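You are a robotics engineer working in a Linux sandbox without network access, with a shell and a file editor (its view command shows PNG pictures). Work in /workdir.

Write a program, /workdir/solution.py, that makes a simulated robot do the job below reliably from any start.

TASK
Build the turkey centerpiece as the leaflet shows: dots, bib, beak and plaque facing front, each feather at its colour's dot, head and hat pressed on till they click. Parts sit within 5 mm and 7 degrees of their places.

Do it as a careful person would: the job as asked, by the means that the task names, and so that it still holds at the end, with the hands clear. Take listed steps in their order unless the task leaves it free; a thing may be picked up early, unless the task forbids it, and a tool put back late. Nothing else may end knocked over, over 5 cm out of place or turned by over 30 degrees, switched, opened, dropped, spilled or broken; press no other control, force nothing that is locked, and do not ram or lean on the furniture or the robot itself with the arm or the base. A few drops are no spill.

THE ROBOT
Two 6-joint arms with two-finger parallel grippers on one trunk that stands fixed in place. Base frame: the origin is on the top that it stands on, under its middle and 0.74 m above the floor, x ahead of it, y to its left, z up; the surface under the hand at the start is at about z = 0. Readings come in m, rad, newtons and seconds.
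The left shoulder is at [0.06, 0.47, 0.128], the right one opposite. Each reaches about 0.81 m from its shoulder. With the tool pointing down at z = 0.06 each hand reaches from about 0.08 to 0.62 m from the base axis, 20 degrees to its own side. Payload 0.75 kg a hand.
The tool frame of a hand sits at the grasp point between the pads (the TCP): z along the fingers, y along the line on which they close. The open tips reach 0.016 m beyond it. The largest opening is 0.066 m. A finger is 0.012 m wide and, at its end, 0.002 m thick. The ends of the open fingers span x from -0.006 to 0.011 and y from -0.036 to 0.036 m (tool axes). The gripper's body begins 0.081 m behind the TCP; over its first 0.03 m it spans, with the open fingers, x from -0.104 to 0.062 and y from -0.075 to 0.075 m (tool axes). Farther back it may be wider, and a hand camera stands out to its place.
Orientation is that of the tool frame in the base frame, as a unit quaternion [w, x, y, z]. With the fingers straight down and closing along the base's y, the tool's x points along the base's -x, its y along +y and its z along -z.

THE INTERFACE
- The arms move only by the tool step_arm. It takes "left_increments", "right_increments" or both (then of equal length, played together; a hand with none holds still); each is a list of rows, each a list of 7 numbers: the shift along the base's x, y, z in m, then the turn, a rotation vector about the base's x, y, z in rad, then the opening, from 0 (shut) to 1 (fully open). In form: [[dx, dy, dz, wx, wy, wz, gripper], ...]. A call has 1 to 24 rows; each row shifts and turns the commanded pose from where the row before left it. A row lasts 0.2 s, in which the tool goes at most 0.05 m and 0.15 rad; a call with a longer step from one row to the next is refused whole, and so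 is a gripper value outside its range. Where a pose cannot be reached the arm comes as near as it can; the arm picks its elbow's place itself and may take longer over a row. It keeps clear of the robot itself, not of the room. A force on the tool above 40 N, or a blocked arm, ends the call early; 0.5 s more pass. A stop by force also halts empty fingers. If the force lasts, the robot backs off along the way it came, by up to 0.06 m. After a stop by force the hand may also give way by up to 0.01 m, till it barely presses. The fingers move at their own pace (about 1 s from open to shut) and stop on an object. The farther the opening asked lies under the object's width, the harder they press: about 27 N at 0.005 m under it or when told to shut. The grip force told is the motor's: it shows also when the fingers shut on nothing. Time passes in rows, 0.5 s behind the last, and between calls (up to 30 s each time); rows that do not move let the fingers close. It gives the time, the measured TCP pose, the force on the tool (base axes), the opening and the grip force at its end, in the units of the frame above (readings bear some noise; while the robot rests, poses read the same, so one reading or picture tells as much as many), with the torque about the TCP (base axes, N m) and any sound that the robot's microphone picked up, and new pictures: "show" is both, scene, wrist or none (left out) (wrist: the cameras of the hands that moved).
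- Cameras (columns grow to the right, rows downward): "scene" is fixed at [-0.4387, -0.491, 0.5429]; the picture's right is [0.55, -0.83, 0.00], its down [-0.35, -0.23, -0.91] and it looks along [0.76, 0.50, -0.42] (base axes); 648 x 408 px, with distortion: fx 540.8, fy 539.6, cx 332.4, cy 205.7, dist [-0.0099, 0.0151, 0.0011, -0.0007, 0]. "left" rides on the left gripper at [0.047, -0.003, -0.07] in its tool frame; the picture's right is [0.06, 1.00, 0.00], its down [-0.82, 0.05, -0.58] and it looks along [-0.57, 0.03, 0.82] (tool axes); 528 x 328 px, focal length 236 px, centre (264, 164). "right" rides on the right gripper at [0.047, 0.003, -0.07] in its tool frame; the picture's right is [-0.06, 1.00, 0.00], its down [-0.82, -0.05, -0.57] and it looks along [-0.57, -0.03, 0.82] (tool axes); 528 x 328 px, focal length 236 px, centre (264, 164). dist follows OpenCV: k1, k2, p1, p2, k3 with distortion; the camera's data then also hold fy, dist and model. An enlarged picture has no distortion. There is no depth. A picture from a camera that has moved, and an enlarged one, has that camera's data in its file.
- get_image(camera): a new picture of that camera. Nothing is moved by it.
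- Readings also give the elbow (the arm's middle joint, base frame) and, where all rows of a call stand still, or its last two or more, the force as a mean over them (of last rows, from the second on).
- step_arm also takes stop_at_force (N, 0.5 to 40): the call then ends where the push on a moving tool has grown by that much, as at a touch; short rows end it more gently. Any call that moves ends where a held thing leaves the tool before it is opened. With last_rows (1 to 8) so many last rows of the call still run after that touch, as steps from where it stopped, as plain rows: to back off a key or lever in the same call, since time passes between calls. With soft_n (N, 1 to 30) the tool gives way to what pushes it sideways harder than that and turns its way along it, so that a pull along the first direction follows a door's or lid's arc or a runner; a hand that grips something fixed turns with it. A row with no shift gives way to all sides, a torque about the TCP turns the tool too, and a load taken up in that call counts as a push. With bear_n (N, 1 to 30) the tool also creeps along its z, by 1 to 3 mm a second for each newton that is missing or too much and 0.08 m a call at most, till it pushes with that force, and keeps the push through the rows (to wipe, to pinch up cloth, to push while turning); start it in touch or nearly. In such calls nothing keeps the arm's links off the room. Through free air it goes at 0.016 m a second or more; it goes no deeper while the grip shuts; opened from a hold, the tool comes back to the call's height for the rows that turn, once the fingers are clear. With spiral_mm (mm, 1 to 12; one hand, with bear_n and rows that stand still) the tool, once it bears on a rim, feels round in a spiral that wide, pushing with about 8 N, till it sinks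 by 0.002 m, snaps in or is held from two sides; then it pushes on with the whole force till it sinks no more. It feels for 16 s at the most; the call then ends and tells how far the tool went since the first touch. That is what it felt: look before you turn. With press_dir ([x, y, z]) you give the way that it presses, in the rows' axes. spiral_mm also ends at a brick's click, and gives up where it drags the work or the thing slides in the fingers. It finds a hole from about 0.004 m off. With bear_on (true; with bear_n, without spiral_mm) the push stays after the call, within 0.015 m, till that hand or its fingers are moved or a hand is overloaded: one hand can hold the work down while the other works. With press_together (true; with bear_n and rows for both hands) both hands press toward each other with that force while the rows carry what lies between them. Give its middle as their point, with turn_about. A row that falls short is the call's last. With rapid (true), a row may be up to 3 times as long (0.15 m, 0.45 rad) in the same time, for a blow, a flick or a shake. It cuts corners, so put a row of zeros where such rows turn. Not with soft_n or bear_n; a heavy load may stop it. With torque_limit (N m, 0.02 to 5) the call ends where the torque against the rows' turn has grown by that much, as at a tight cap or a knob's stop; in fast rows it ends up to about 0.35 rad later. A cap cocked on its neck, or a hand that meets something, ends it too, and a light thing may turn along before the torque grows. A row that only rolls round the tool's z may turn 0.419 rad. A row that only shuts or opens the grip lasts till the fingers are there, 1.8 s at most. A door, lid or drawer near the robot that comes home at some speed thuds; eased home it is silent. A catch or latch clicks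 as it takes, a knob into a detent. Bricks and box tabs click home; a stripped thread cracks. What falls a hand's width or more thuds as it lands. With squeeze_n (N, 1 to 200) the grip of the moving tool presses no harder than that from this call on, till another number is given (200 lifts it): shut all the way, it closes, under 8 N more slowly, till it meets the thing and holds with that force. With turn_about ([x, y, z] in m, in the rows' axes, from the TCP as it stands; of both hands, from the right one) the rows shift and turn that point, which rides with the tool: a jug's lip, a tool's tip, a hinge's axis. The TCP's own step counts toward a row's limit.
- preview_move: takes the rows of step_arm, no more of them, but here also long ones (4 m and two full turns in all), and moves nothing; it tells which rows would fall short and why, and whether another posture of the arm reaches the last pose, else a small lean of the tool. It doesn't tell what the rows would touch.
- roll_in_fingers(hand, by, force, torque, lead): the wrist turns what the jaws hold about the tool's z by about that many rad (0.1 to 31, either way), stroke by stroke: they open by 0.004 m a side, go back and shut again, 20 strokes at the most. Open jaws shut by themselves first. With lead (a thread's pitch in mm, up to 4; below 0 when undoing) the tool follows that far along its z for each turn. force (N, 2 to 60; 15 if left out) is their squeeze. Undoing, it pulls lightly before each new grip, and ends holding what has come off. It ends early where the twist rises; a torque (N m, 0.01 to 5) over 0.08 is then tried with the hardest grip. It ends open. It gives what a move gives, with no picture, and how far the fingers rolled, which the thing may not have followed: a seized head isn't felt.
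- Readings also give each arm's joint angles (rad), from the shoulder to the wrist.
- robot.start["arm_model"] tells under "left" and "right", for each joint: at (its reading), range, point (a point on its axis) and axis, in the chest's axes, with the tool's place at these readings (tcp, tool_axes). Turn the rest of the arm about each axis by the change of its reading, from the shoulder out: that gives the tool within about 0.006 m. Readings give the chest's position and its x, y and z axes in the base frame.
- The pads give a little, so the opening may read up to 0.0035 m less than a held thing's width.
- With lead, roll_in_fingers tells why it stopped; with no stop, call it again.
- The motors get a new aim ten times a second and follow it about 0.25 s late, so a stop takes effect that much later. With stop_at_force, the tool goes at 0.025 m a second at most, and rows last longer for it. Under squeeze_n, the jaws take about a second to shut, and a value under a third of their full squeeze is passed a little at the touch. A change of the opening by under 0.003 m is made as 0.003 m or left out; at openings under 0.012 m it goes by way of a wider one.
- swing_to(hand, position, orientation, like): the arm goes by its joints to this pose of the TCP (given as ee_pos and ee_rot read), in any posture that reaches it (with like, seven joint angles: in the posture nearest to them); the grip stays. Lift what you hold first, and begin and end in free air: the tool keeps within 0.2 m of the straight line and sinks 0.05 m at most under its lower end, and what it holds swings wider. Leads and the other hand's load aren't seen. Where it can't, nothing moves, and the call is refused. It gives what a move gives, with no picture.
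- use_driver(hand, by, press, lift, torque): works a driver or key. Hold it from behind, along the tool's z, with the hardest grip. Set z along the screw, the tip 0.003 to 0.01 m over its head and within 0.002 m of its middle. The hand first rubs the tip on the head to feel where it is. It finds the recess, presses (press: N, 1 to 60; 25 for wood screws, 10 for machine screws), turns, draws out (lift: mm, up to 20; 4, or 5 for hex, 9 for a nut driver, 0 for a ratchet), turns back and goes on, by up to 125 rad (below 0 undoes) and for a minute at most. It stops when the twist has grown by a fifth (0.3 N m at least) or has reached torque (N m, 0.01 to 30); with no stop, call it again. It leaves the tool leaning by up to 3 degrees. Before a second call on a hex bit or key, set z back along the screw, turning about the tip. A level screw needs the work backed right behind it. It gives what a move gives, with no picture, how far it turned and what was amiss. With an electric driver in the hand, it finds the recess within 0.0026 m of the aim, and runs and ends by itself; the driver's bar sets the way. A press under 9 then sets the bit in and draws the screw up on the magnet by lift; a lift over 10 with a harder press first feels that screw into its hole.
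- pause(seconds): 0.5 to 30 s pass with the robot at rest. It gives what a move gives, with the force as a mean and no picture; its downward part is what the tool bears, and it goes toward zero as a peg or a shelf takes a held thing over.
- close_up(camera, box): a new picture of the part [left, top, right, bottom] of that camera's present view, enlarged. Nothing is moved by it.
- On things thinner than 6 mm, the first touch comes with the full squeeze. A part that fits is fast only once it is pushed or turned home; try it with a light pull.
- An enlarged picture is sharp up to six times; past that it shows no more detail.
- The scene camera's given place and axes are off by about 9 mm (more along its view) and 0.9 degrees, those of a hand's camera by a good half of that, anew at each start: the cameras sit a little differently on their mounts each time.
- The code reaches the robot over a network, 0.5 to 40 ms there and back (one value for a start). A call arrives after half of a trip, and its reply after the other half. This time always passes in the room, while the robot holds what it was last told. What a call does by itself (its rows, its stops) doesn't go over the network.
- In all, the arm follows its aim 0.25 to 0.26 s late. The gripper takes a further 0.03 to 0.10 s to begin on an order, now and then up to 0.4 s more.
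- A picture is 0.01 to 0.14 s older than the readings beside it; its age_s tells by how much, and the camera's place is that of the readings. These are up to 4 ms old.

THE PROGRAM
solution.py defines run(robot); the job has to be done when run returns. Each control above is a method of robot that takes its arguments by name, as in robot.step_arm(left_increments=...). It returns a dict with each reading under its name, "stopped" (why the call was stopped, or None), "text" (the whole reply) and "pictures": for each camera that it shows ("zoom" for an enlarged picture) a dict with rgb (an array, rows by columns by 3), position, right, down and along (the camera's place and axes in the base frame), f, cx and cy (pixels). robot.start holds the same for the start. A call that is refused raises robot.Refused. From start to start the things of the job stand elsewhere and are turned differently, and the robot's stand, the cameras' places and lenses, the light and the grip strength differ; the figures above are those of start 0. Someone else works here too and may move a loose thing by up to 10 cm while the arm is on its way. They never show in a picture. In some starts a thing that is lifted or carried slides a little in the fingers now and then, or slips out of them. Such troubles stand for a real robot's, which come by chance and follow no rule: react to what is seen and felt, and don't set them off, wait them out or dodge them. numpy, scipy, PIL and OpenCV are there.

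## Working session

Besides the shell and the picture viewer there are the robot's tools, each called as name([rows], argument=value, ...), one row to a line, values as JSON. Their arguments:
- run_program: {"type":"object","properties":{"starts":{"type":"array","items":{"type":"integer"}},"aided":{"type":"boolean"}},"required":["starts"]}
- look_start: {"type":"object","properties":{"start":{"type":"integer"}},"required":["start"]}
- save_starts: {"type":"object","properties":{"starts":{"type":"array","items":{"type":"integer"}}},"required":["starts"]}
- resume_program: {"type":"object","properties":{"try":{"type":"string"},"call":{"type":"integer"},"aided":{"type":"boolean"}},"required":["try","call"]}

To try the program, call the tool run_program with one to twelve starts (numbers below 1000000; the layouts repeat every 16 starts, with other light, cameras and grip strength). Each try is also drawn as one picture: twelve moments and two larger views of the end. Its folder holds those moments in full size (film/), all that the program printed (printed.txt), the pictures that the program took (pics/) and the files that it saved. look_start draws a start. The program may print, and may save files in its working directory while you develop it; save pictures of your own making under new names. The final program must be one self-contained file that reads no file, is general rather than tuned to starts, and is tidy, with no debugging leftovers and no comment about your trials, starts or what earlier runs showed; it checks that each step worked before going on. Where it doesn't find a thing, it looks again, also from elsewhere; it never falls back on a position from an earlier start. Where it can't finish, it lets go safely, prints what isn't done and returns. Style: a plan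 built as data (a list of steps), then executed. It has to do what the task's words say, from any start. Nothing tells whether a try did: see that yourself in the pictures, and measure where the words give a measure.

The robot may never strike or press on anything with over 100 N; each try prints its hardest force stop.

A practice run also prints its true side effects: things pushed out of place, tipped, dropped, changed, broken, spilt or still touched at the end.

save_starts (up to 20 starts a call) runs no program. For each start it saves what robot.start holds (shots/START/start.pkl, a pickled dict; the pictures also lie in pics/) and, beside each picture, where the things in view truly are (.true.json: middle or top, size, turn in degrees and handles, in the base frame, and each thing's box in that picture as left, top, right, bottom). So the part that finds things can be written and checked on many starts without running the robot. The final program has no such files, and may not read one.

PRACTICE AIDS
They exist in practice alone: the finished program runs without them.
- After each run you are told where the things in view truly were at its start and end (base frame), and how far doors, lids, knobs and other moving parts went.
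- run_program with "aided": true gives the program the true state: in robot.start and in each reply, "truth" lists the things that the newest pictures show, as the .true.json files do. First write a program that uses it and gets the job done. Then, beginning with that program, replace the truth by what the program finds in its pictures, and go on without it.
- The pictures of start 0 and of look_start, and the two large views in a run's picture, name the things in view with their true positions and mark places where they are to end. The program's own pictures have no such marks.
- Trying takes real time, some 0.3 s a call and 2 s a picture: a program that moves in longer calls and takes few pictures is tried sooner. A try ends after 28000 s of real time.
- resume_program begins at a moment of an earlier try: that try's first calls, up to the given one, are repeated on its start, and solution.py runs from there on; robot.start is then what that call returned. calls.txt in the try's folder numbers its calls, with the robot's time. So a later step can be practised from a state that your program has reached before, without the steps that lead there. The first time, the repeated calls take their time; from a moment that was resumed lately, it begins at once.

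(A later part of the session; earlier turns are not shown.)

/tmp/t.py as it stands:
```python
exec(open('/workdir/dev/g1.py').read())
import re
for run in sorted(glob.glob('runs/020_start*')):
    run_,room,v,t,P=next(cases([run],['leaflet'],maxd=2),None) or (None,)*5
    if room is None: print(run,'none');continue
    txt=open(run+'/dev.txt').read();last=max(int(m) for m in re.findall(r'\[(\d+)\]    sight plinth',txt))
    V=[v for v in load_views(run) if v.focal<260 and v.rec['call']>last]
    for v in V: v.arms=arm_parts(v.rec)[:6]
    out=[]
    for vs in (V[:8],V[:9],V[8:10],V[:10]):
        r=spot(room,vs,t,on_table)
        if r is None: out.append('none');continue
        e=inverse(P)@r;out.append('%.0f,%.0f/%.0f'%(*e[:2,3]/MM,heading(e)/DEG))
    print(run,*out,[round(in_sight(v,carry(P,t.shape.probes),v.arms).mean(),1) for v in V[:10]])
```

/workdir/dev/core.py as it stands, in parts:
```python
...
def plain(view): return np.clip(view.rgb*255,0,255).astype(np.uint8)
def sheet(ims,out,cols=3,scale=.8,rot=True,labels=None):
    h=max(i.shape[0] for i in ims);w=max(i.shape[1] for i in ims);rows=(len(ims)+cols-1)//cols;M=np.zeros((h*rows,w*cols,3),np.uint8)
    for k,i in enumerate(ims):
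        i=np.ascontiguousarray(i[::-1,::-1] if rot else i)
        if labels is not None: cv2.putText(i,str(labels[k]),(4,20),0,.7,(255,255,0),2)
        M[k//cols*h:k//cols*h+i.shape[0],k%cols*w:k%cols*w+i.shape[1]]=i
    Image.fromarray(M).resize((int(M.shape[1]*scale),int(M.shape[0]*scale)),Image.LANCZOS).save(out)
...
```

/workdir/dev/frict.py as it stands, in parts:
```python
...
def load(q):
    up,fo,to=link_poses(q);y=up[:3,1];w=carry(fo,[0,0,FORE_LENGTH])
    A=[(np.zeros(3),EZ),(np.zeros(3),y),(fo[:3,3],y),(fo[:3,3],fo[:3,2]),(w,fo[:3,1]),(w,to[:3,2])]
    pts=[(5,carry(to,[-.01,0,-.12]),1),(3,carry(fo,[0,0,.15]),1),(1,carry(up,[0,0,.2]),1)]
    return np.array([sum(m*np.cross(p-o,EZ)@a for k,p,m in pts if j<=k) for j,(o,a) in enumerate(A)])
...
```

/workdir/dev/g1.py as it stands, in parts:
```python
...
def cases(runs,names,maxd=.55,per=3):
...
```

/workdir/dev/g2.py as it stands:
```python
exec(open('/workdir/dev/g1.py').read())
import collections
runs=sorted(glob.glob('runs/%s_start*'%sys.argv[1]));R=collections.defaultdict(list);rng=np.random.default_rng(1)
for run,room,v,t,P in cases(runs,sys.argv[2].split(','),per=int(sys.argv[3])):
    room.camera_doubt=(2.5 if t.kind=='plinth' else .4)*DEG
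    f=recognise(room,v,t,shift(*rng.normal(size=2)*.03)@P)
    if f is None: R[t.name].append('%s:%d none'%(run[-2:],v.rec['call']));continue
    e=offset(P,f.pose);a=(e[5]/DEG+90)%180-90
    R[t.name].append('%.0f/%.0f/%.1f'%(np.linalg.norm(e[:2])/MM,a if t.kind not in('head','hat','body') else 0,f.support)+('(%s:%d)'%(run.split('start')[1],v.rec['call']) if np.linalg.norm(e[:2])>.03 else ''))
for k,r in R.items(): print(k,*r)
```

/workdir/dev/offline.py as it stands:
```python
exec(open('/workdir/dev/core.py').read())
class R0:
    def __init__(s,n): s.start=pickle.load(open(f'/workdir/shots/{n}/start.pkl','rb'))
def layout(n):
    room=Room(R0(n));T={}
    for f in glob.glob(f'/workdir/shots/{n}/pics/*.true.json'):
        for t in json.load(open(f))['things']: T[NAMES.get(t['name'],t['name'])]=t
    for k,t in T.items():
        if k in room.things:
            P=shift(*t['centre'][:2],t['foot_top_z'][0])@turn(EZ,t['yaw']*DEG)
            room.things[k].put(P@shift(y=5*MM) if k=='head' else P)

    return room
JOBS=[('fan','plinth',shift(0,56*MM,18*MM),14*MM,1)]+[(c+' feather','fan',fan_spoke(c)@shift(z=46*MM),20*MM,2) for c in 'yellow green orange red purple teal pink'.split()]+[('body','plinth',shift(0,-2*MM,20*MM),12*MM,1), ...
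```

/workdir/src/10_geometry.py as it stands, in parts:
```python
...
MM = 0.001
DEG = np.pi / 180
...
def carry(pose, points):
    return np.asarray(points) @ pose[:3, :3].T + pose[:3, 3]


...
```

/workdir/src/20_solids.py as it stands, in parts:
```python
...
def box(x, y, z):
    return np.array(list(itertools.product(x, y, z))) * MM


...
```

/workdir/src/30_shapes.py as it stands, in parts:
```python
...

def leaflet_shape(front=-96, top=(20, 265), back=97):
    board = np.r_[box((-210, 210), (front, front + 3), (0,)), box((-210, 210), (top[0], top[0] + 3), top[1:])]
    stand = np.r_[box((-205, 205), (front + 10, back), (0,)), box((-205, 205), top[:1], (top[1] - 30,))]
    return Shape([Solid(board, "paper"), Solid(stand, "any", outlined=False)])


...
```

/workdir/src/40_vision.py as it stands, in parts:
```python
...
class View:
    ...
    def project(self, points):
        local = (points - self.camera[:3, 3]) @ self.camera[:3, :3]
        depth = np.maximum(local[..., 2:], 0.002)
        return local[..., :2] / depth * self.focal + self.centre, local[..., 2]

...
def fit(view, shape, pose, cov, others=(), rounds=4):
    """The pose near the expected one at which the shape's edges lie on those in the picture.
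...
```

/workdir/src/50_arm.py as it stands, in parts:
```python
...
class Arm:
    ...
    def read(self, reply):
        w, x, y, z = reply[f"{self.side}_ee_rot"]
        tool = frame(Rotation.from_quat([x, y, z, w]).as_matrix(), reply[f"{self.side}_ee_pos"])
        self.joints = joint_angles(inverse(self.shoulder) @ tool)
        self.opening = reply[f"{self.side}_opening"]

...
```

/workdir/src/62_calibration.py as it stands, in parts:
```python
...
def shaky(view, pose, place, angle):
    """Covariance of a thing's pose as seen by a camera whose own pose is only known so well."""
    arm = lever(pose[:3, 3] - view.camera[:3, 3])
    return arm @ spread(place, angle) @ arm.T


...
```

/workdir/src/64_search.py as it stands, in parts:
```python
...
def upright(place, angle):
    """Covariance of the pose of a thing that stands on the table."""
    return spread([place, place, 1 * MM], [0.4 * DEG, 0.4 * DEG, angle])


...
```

View /workdir/pics/a.png

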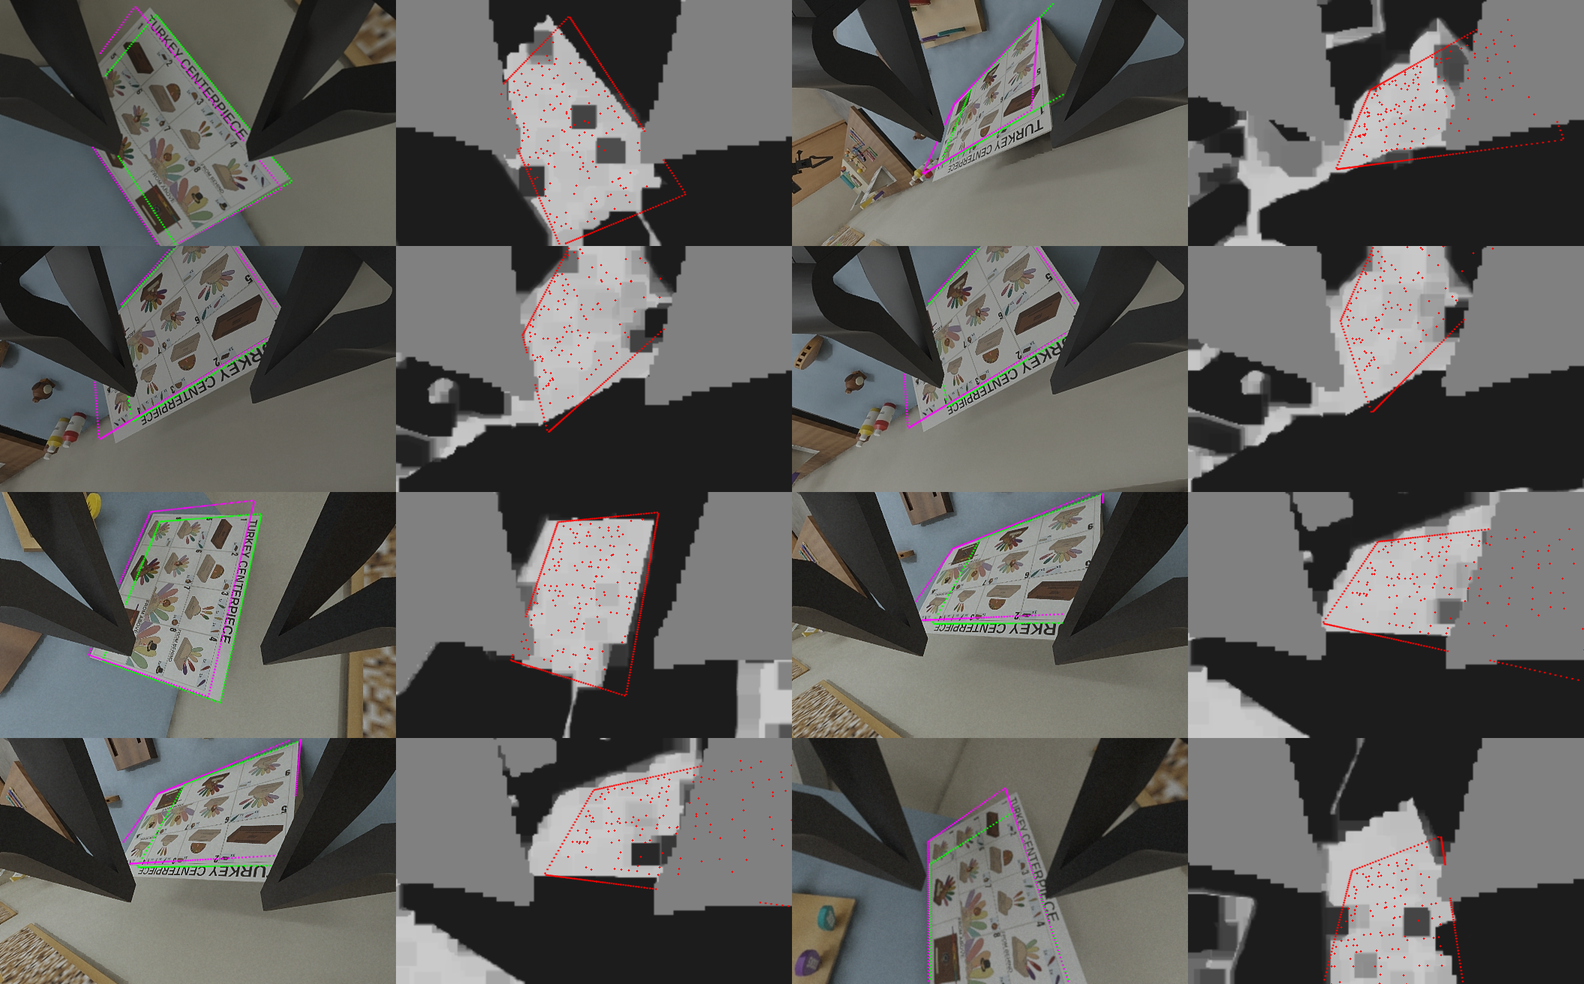

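```bash
cd /workdir && cat > /tmp/t3.py <<'E'
exec(open('/workdir/dev/g1.py').read())
C=[(v,P) for run,room,v,t,P in cases(sorted(glob.glob('runs/020_start*')),['leaflet'],per=3) if v.rec['call']>100]
print(len(C))
for z in (255,265,275):
  for y in (-70,-55,-40,-25,-10,5):
    s=leaflet_shape(top=(y,z));r=[fit(v,s,P,upright(4*MM,1*DEG)+shaky(v,P,1*MM,.4*DEG),v.arms).support for v,P in C]
    print(z,y,'%.2f'%np.mean(r),end=' | ')
  print()
E
python3 /tmp/t3.py
```

```text
18
255 -70 0.48 | 255 -55 0.50 | 255 -40 0.51 | 255 -25 0.50 | 255 -10 0.51 | 255 5 0.55 | 
265 -70 0.48 | 265 -55 0.49 | 265 -40 0.50 | 265 -25 0.49 | 265 -10 0.53 | 265 5 0.56 | 
275 -70 0.48 | 275 -55 0.49 | 275 -40 0.49 | 275 -25 0.51 | 275 -10 0.54 | 275 5 0.56 | 
```

```bash
cd /workdir && cat > /tmp/t3.py <<'E'
exec(open('/workdir/dev/g1.py').read())
ims=[]
for run,room,v,t,P in cases(sorted(glob.glob('runs/020_start*')),['leaflet'],per=1):
    im=cv2.resize(plain(v),None,fx=1,fy=1);im=np.clip(im*1.4,0,255).astype(np.uint8)
    for y,z,c in ((-96,0,(255,0,255)),(20,265,(255,0,0)),(-20,265,(0,255,0)),(-60,265,(0,0,255)),(97,0,(255,255,0))):
        u=v.project(carry(P,box((-210,210),(y,),(z,))))[0]
        for p in u: cv2.circle(im,tuple(int(x) for x in p),3,c,-1)
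        cv2.line(im,*[tuple(int(x) for x in p) for p in u],c,1)
    ims.append(im)
sheet(ims,'/workdir/pics/a.png',cols=3,scale=1)
E
python3 /tmp/t3.py && ls -la pics/a.png
```

```text
-rw-r--r-- 1 agent agent 2091126 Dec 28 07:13 pics/a.png
```

View /workdir/pics/a.png

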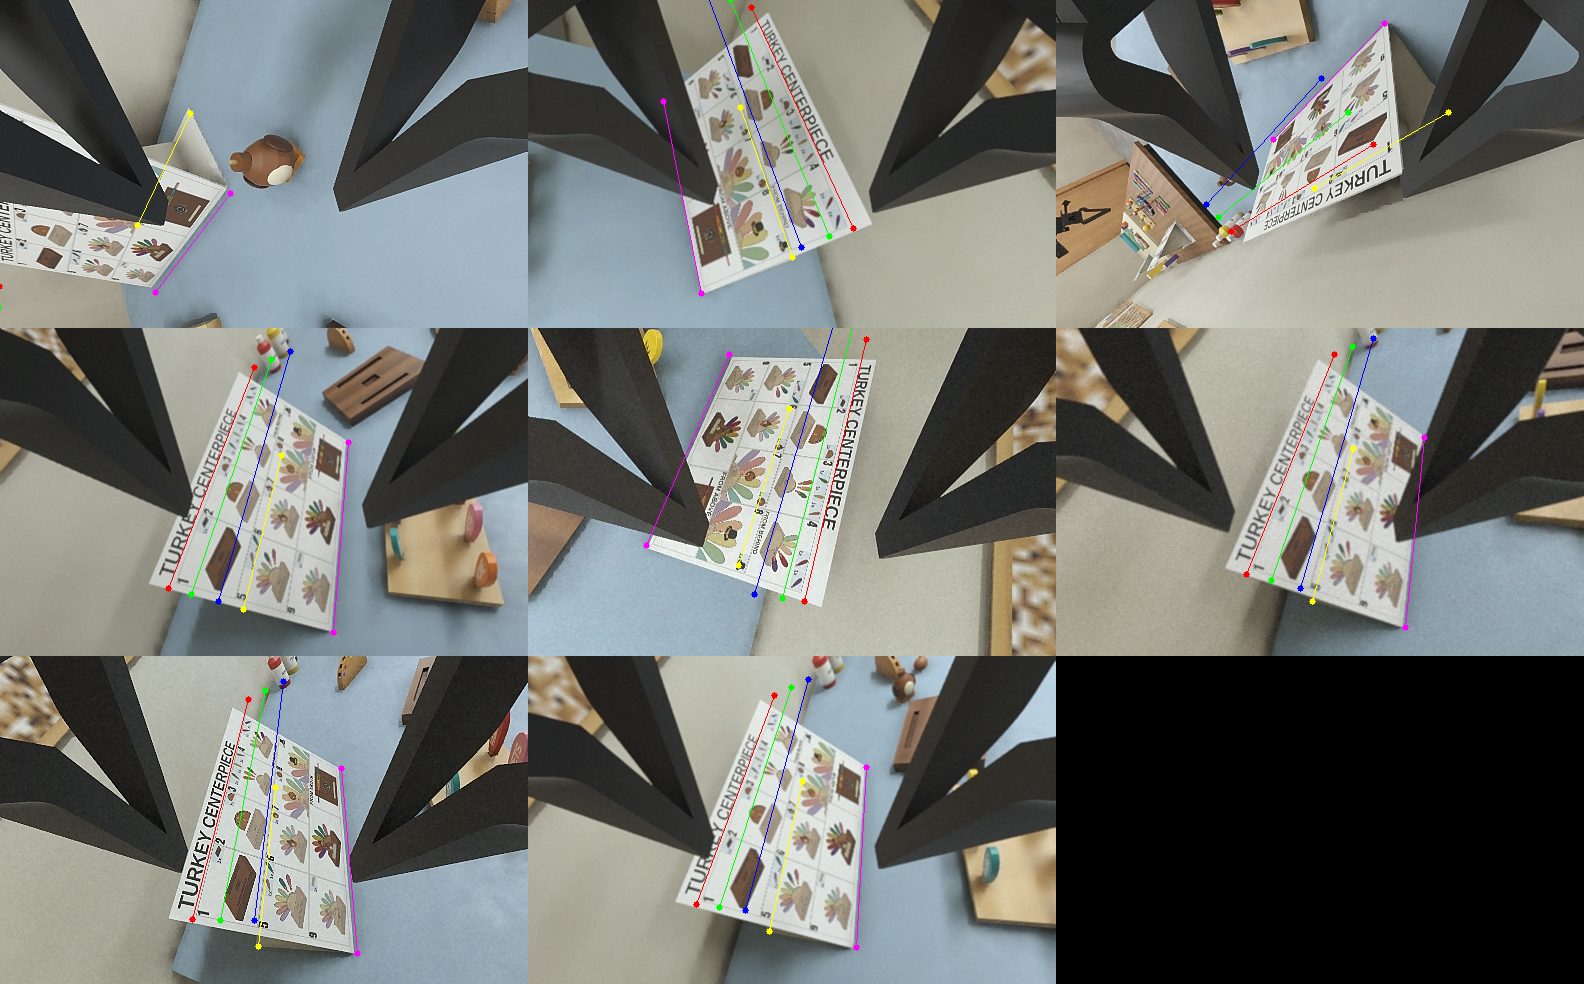

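```bash
cd /workdir && cat > /tmp/t3.py <<'E'
exec(open('/workdir/dev/g1.py').read())
C=[(v,P) for run,room,v,t,P in cases(sorted(glob.glob('runs/020_start*')),['leaflet'],per=3) if v.rec['call']>100]
for z in (260,265):
  for y in (45,50,55,60,65,70):
    s=leaflet_shape(top=(y,z));r=[fit(v,s,P,upright(4*MM,1*DEG)+shaky(v,P,1*MM,.4*DEG),v.arms).support for v,P in C]
    print(z,y,'%.2f'%np.mean(r),end=' | ')
  print()
E
python3 /tmp/t3.py; sed -i 's/top=(20, 265)/top=(56, 265)/' src/30_shapes.py; python3 /tmp/t.py | cut -d'[' -f1; python3 dev/g2.py 020 leaflet 5
```

```text
260 45 0.75 | 260 50 0.84 | 260 55 0.94 | 260 60 0.93 | 260 65 0.83 | 260 70 0.75 | 
265 45 0.87 | 265 50 0.93 | 265 55 0.93 | 265 60 0.88 | 265 65 0.79 | 265 70 0.71 | 
runs/020_start0 -24,38/-6 -20,24/-7 -30,19/-2 -20,23/-6 
runs/020_start1 23,51/-1 -14,15/-6 -17,10/-6 -12,16/-5 
runs/020_start2 -15,24/-3 -16,22/-3 -24,13/-2 -16,24/-2 
runs/020_start3 -2,30/-12 -5,27/-9 -15,18/1 -6,25/-11 
runs/020_start4 4,31/-12 -8,9/-4 -8,12/-5 -8,12/-5 
runs/020_start5 17,59/-17 22,67/-18 none 21,67/-18 
runs/020_start6 -2,21/-9 -2,23/-9 -143,1/5 -0,22/-9 
runs/020_start7 -14,38/8 -21,21/8 -23,18/0 -17,26/7 
leaflet 117/-1/0.8(0:111) 9/-1/0.9 10/-1/0.8 153/56/0.3(1:208) 5/-1/1.0 4/-1/1.0 4/0/1.0 4/0/1.0 125/-0/0.7(2:299) 8/0/0.9 8/0/0.8 128/-0/0.8(2:275) 7/-0/0.7 2/-0/0.9 11/-1/1.0 8/-0/0.9 118/-1/0.8(4:125) 118/-1/0.8(4:122) 7/-1/1.0 7/-1/1.0 1/-1/0.9 180/-0/0.8(5:174) 3/0/0.9 77/0/0.7(5:167) 119/-0/0.7(5:164) 5/-0/0.9 3/-0/1.0 59/-0/0.4(6:29) 3/-1/0.9 32/-5/0.7(7:89)
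```

```bash
cd /workdir && python3 - <<'E'
import pickle,glob,collections
C=collections.Counter()
for f in glob.glob('runs/0[01]*/log.pkl'):
    try: log=pickle.load(open(f,'rb'))[0]
    except Exception as e: continue
    for e in log:
        try: n,a,r=e
        except: break
        for k,v in r.items():
            if isinstance(v,str): C[k,v[:150]]+=1
            elif not k.startswith(('left_','right_','chest','t')): C[k,str(v)[:60]]+=1
for k,v in C.most_common(25): print(v,k)
E
grep -h "heard" runs/019*/dev.txt | cut -c1-30,130-260 | head -20
```

```text
8611 ('stopped', 'None')
361 ("left joints allow a turn about the tool's z of", '[4.538, -1.396]')
266 ("left joints allow a turn about the tool's z of", '[2.967, -2.967]')
231 ("right joints allow a turn about the tool's z of", '[2.269, -3.665]')
188 ("right joints allow a turn about the tool's z of", '[2.967, -2.967]')
184 ("left joints allow a turn about the tool's z of", '[1.745, -4.189]')
164 ("left joints allow a turn about the tool's z of", '[1.396, -4.538]')
156 ("right joints allow a turn about the tool's z of", '[1.222, -4.712]')
149 ("left joints allow a turn about the tool's z of", '[4.712, -1.222]')
138 ("right joints allow a turn about the tool's z of", '[5.411, -0.524]')
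124 ("left joints allow a turn about the tool's z of", '[5.061, -0.873]')
120 ("left joints allow a turn about the tool's z of", '[4.363, -1.571]')
118 ("right joints allow a turn about the tool's z of", '[4.538, -1.396]')
117 ("left joints allow a turn about the tool's z of", '[4.014, -1.92]')
116 ('taken', '')
114 ("right joints allow a turn about the tool's z of", '[5.061, -0.873]')
107 ("left joints allow a turn about the tool's z of", '[1.222, -4.712]')
103 ("right joints allow a turn about the tool's z of", '[0.873, -5.061]')
99 ("right joints allow a turn about the tool's z of", '[1.396, -4.538]')
94 ("right joints allow a turn about the tool's z of", '[5.585, -0.349]')
92 ("left joints allow a turn about the tool's z of", '[2.094, -3.84]')
89 ("right joints allow a turn about the tool's z of", '[1.571, -4.363]')
89 ("right joints allow a turn about the tool's z of", '[5.236, -0.698]')
85 ("left joints allow a turn about the tool's z of", '[4.887, -1.047]')
80 ("right joints allow a turn about the tool's z of", '[0.349, -5.585]')
[201]     F20 read [ 1.  -1.4 67] t0 heard: snap
[275]     F4 read [0.5 0.1 0.70 heard: snap
[184]     F16 read [ 1.3 -1.2 66] t0 heard: snap
[254]     F4 read [ 0.5 -0.7  6] t1 heard: snap
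[202]     F8 read [-0.5 -3.   ] t0 heard: snap
[186]     F12 read [-0.7 -1.1 66] t0 heard: snap
[239]     F3 read [-0.3 -0.7  7] t1 heard: snap
[174]     F12 read [-0.5 -0.4 66] t0 heard: snap
```

```bash
cd /workdir && python3 - <<'E'
import pickle,glob,collections
log=pickle.load(open(glob.glob('runs/019*/log.pkl')[0],'rb'))[0]
ks=collections.Counter(k for n,a,r in log for k in r);print(ks)
C=collections.Counter()
for f in glob.glob('runs/0[01]*/log.pkl'):
    try: log=pickle.load(open(f,'rb'))[0]
    except Exception as e: continue
    for e in log:
        try: n,a,r=e
        except: break
        for k in('stopped','heard','sound','sounds'):
            if r.get(k): C[k,str(r[k])[:200]]+=1
print(C)
E
```

```text
Counter({'stopped': 272, 'truth': 272, 't': 199, 'left_ee_pos': 199, 'left_ee_rot': 199, 'left_ft_force': 199, 'left_torque': 199, 'left_opening': 199, 'left_grasp_force': 199, 'left_joint angles': 199, 'left_elbow': 199, 'right_ee_pos': 199, 'right_ee_rot': 199, 'right_ft_force': 199, 'right_torque': 199, 'right_opening': 199, 'right_grasp_force': 199, 'right_joint angles': 199, 'right_elbow': 199, 'chest position': 199, 'chest axes': 199, "left joints allow a turn about the tool's z of": 113, "right joints allow a turn about the tool's z of": 84, 'left_mean force': 36, 'right_mean force': 36, '3.38 times; it has an f, cx and cy of its own': 4, '5.03 times; it has an f, cx and cy of its own': 4, '2.00 times; it has an f, cx and cy of its own': 3, 'taken': 2, '1.79 times; it has an f, cx and cy of its own': 2, '1.81 times; it has an f, cx and cy of its own': 2, '2.48 times; it has an f, cx and cy of its own': 2, '1.00 times; it has an f, cx and cy of its own': 2, '2.76 times; it has an f, cx and cy of its own': 2, '3.16 times; it has an f, cx and cy of its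 own': 2, '3.31 times; it has an f, cx and cy of its own': 2, '2.83 times; it has an f, cx and cy of its own': 1, '2.01 times; it has an f, cx and cy of its own': 1, '2.85 times; it has an f, cx and cy of its own': 1, '1.89 times; it has an f, cx and cy of its own': 1, '2.58 times; it has an f, cx and cy of its own': 1, '2.17 times; it has an f, cx and cy of its own': 1, '2.11 times; it has an f, cx and cy of its own': 1, '2.47 times; it has an f, cx and cy of its own': 1, '1.69 times; it has an f, cx and cy of its own': 1, '2.09 times; it has an f, cx and cy of its own': 1, '2.43 times; it has an f, cx and cy of its own': 1, '2.20 times; it has an f, cx and cy of its own': 1, '2.02 times; it has an f, cx and cy of its own': 1, '1.91 times; it has an f, cx and cy of its own': 1, '1.25 times; it has an f, cx and cy of its own': 1, '1.50 times; it has an f, cx and cy of its own': 1, '1.15 times; it has an f, cx and cy of its own': 1, '1.43 times; it has an f, cx and cy of its own': 1, '1.58 times; it has an f, cx and cy of its own': 1, '1.60 times; it has an f, cx and cy of its own': 1, '1.09 times; it has an f, cx and cy of its own': 1, '1.55 times; it has an f, cx and cy of its own': 1, '2.16 times; it has an f, cx and cy of its own': 1, '3.22 times; it has an f, cx and cy of its own': 1, '3.05 times; it has an f, cx and cy of its own': 1, '2.24 times; it has an f, cx and cy of its own': 1, '3.11 times; it has an f, cx and cy of its own': 1, '3.20 times; it has an f, cx and cy of its own': 1, '1.44 times; it has an f, cx and cy of its own': 1, '3.18 times; it has an f, cx and cy of its own': 1, '3.14 times; it has an f, cx and cy of its own': 1, '2.62 times; it has an f, cx and cy of its own': 1, '3.15 times; it has an f, cx and cy of its own': 1, '3.25 times; it has an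 f, cx and cy of its own': 1, 'heard': 1, '3.36 times; it has an f, cx and cy of its own': 1, '3.35 times; it has an f, cx and cy of its own': 1, '3.41 times; it has an f, cx and cy of its own': 1, '1.41 times; it has an f, cx and cy of its own': 1, '2.23 times; it has an f, cx and cy of its own': 1, '3.88 times; it has an f, cx and cy of its own': 1, '4.82 times; it has an f, cx and cy of its own': 1, '1.77 times; it has an f, cx and cy of its own': 1, '1.64 times; it has an f, cx and cy of its own': 1, '4.98 times; it has an f, cx and cy of its own': 1, '3.09 times; it has an f, cx and cy of its own': 1, '2.42 times; it has an f, cx and cy of its own': 1})
Counter({('heard', 'snap'): 10, ('stopped', 'stopped in row 2 (right hand): it sank and bears again, or is held from two sides; the commanded pose is now the measured one'): 5, ('heard', 'thud'): 2})
```

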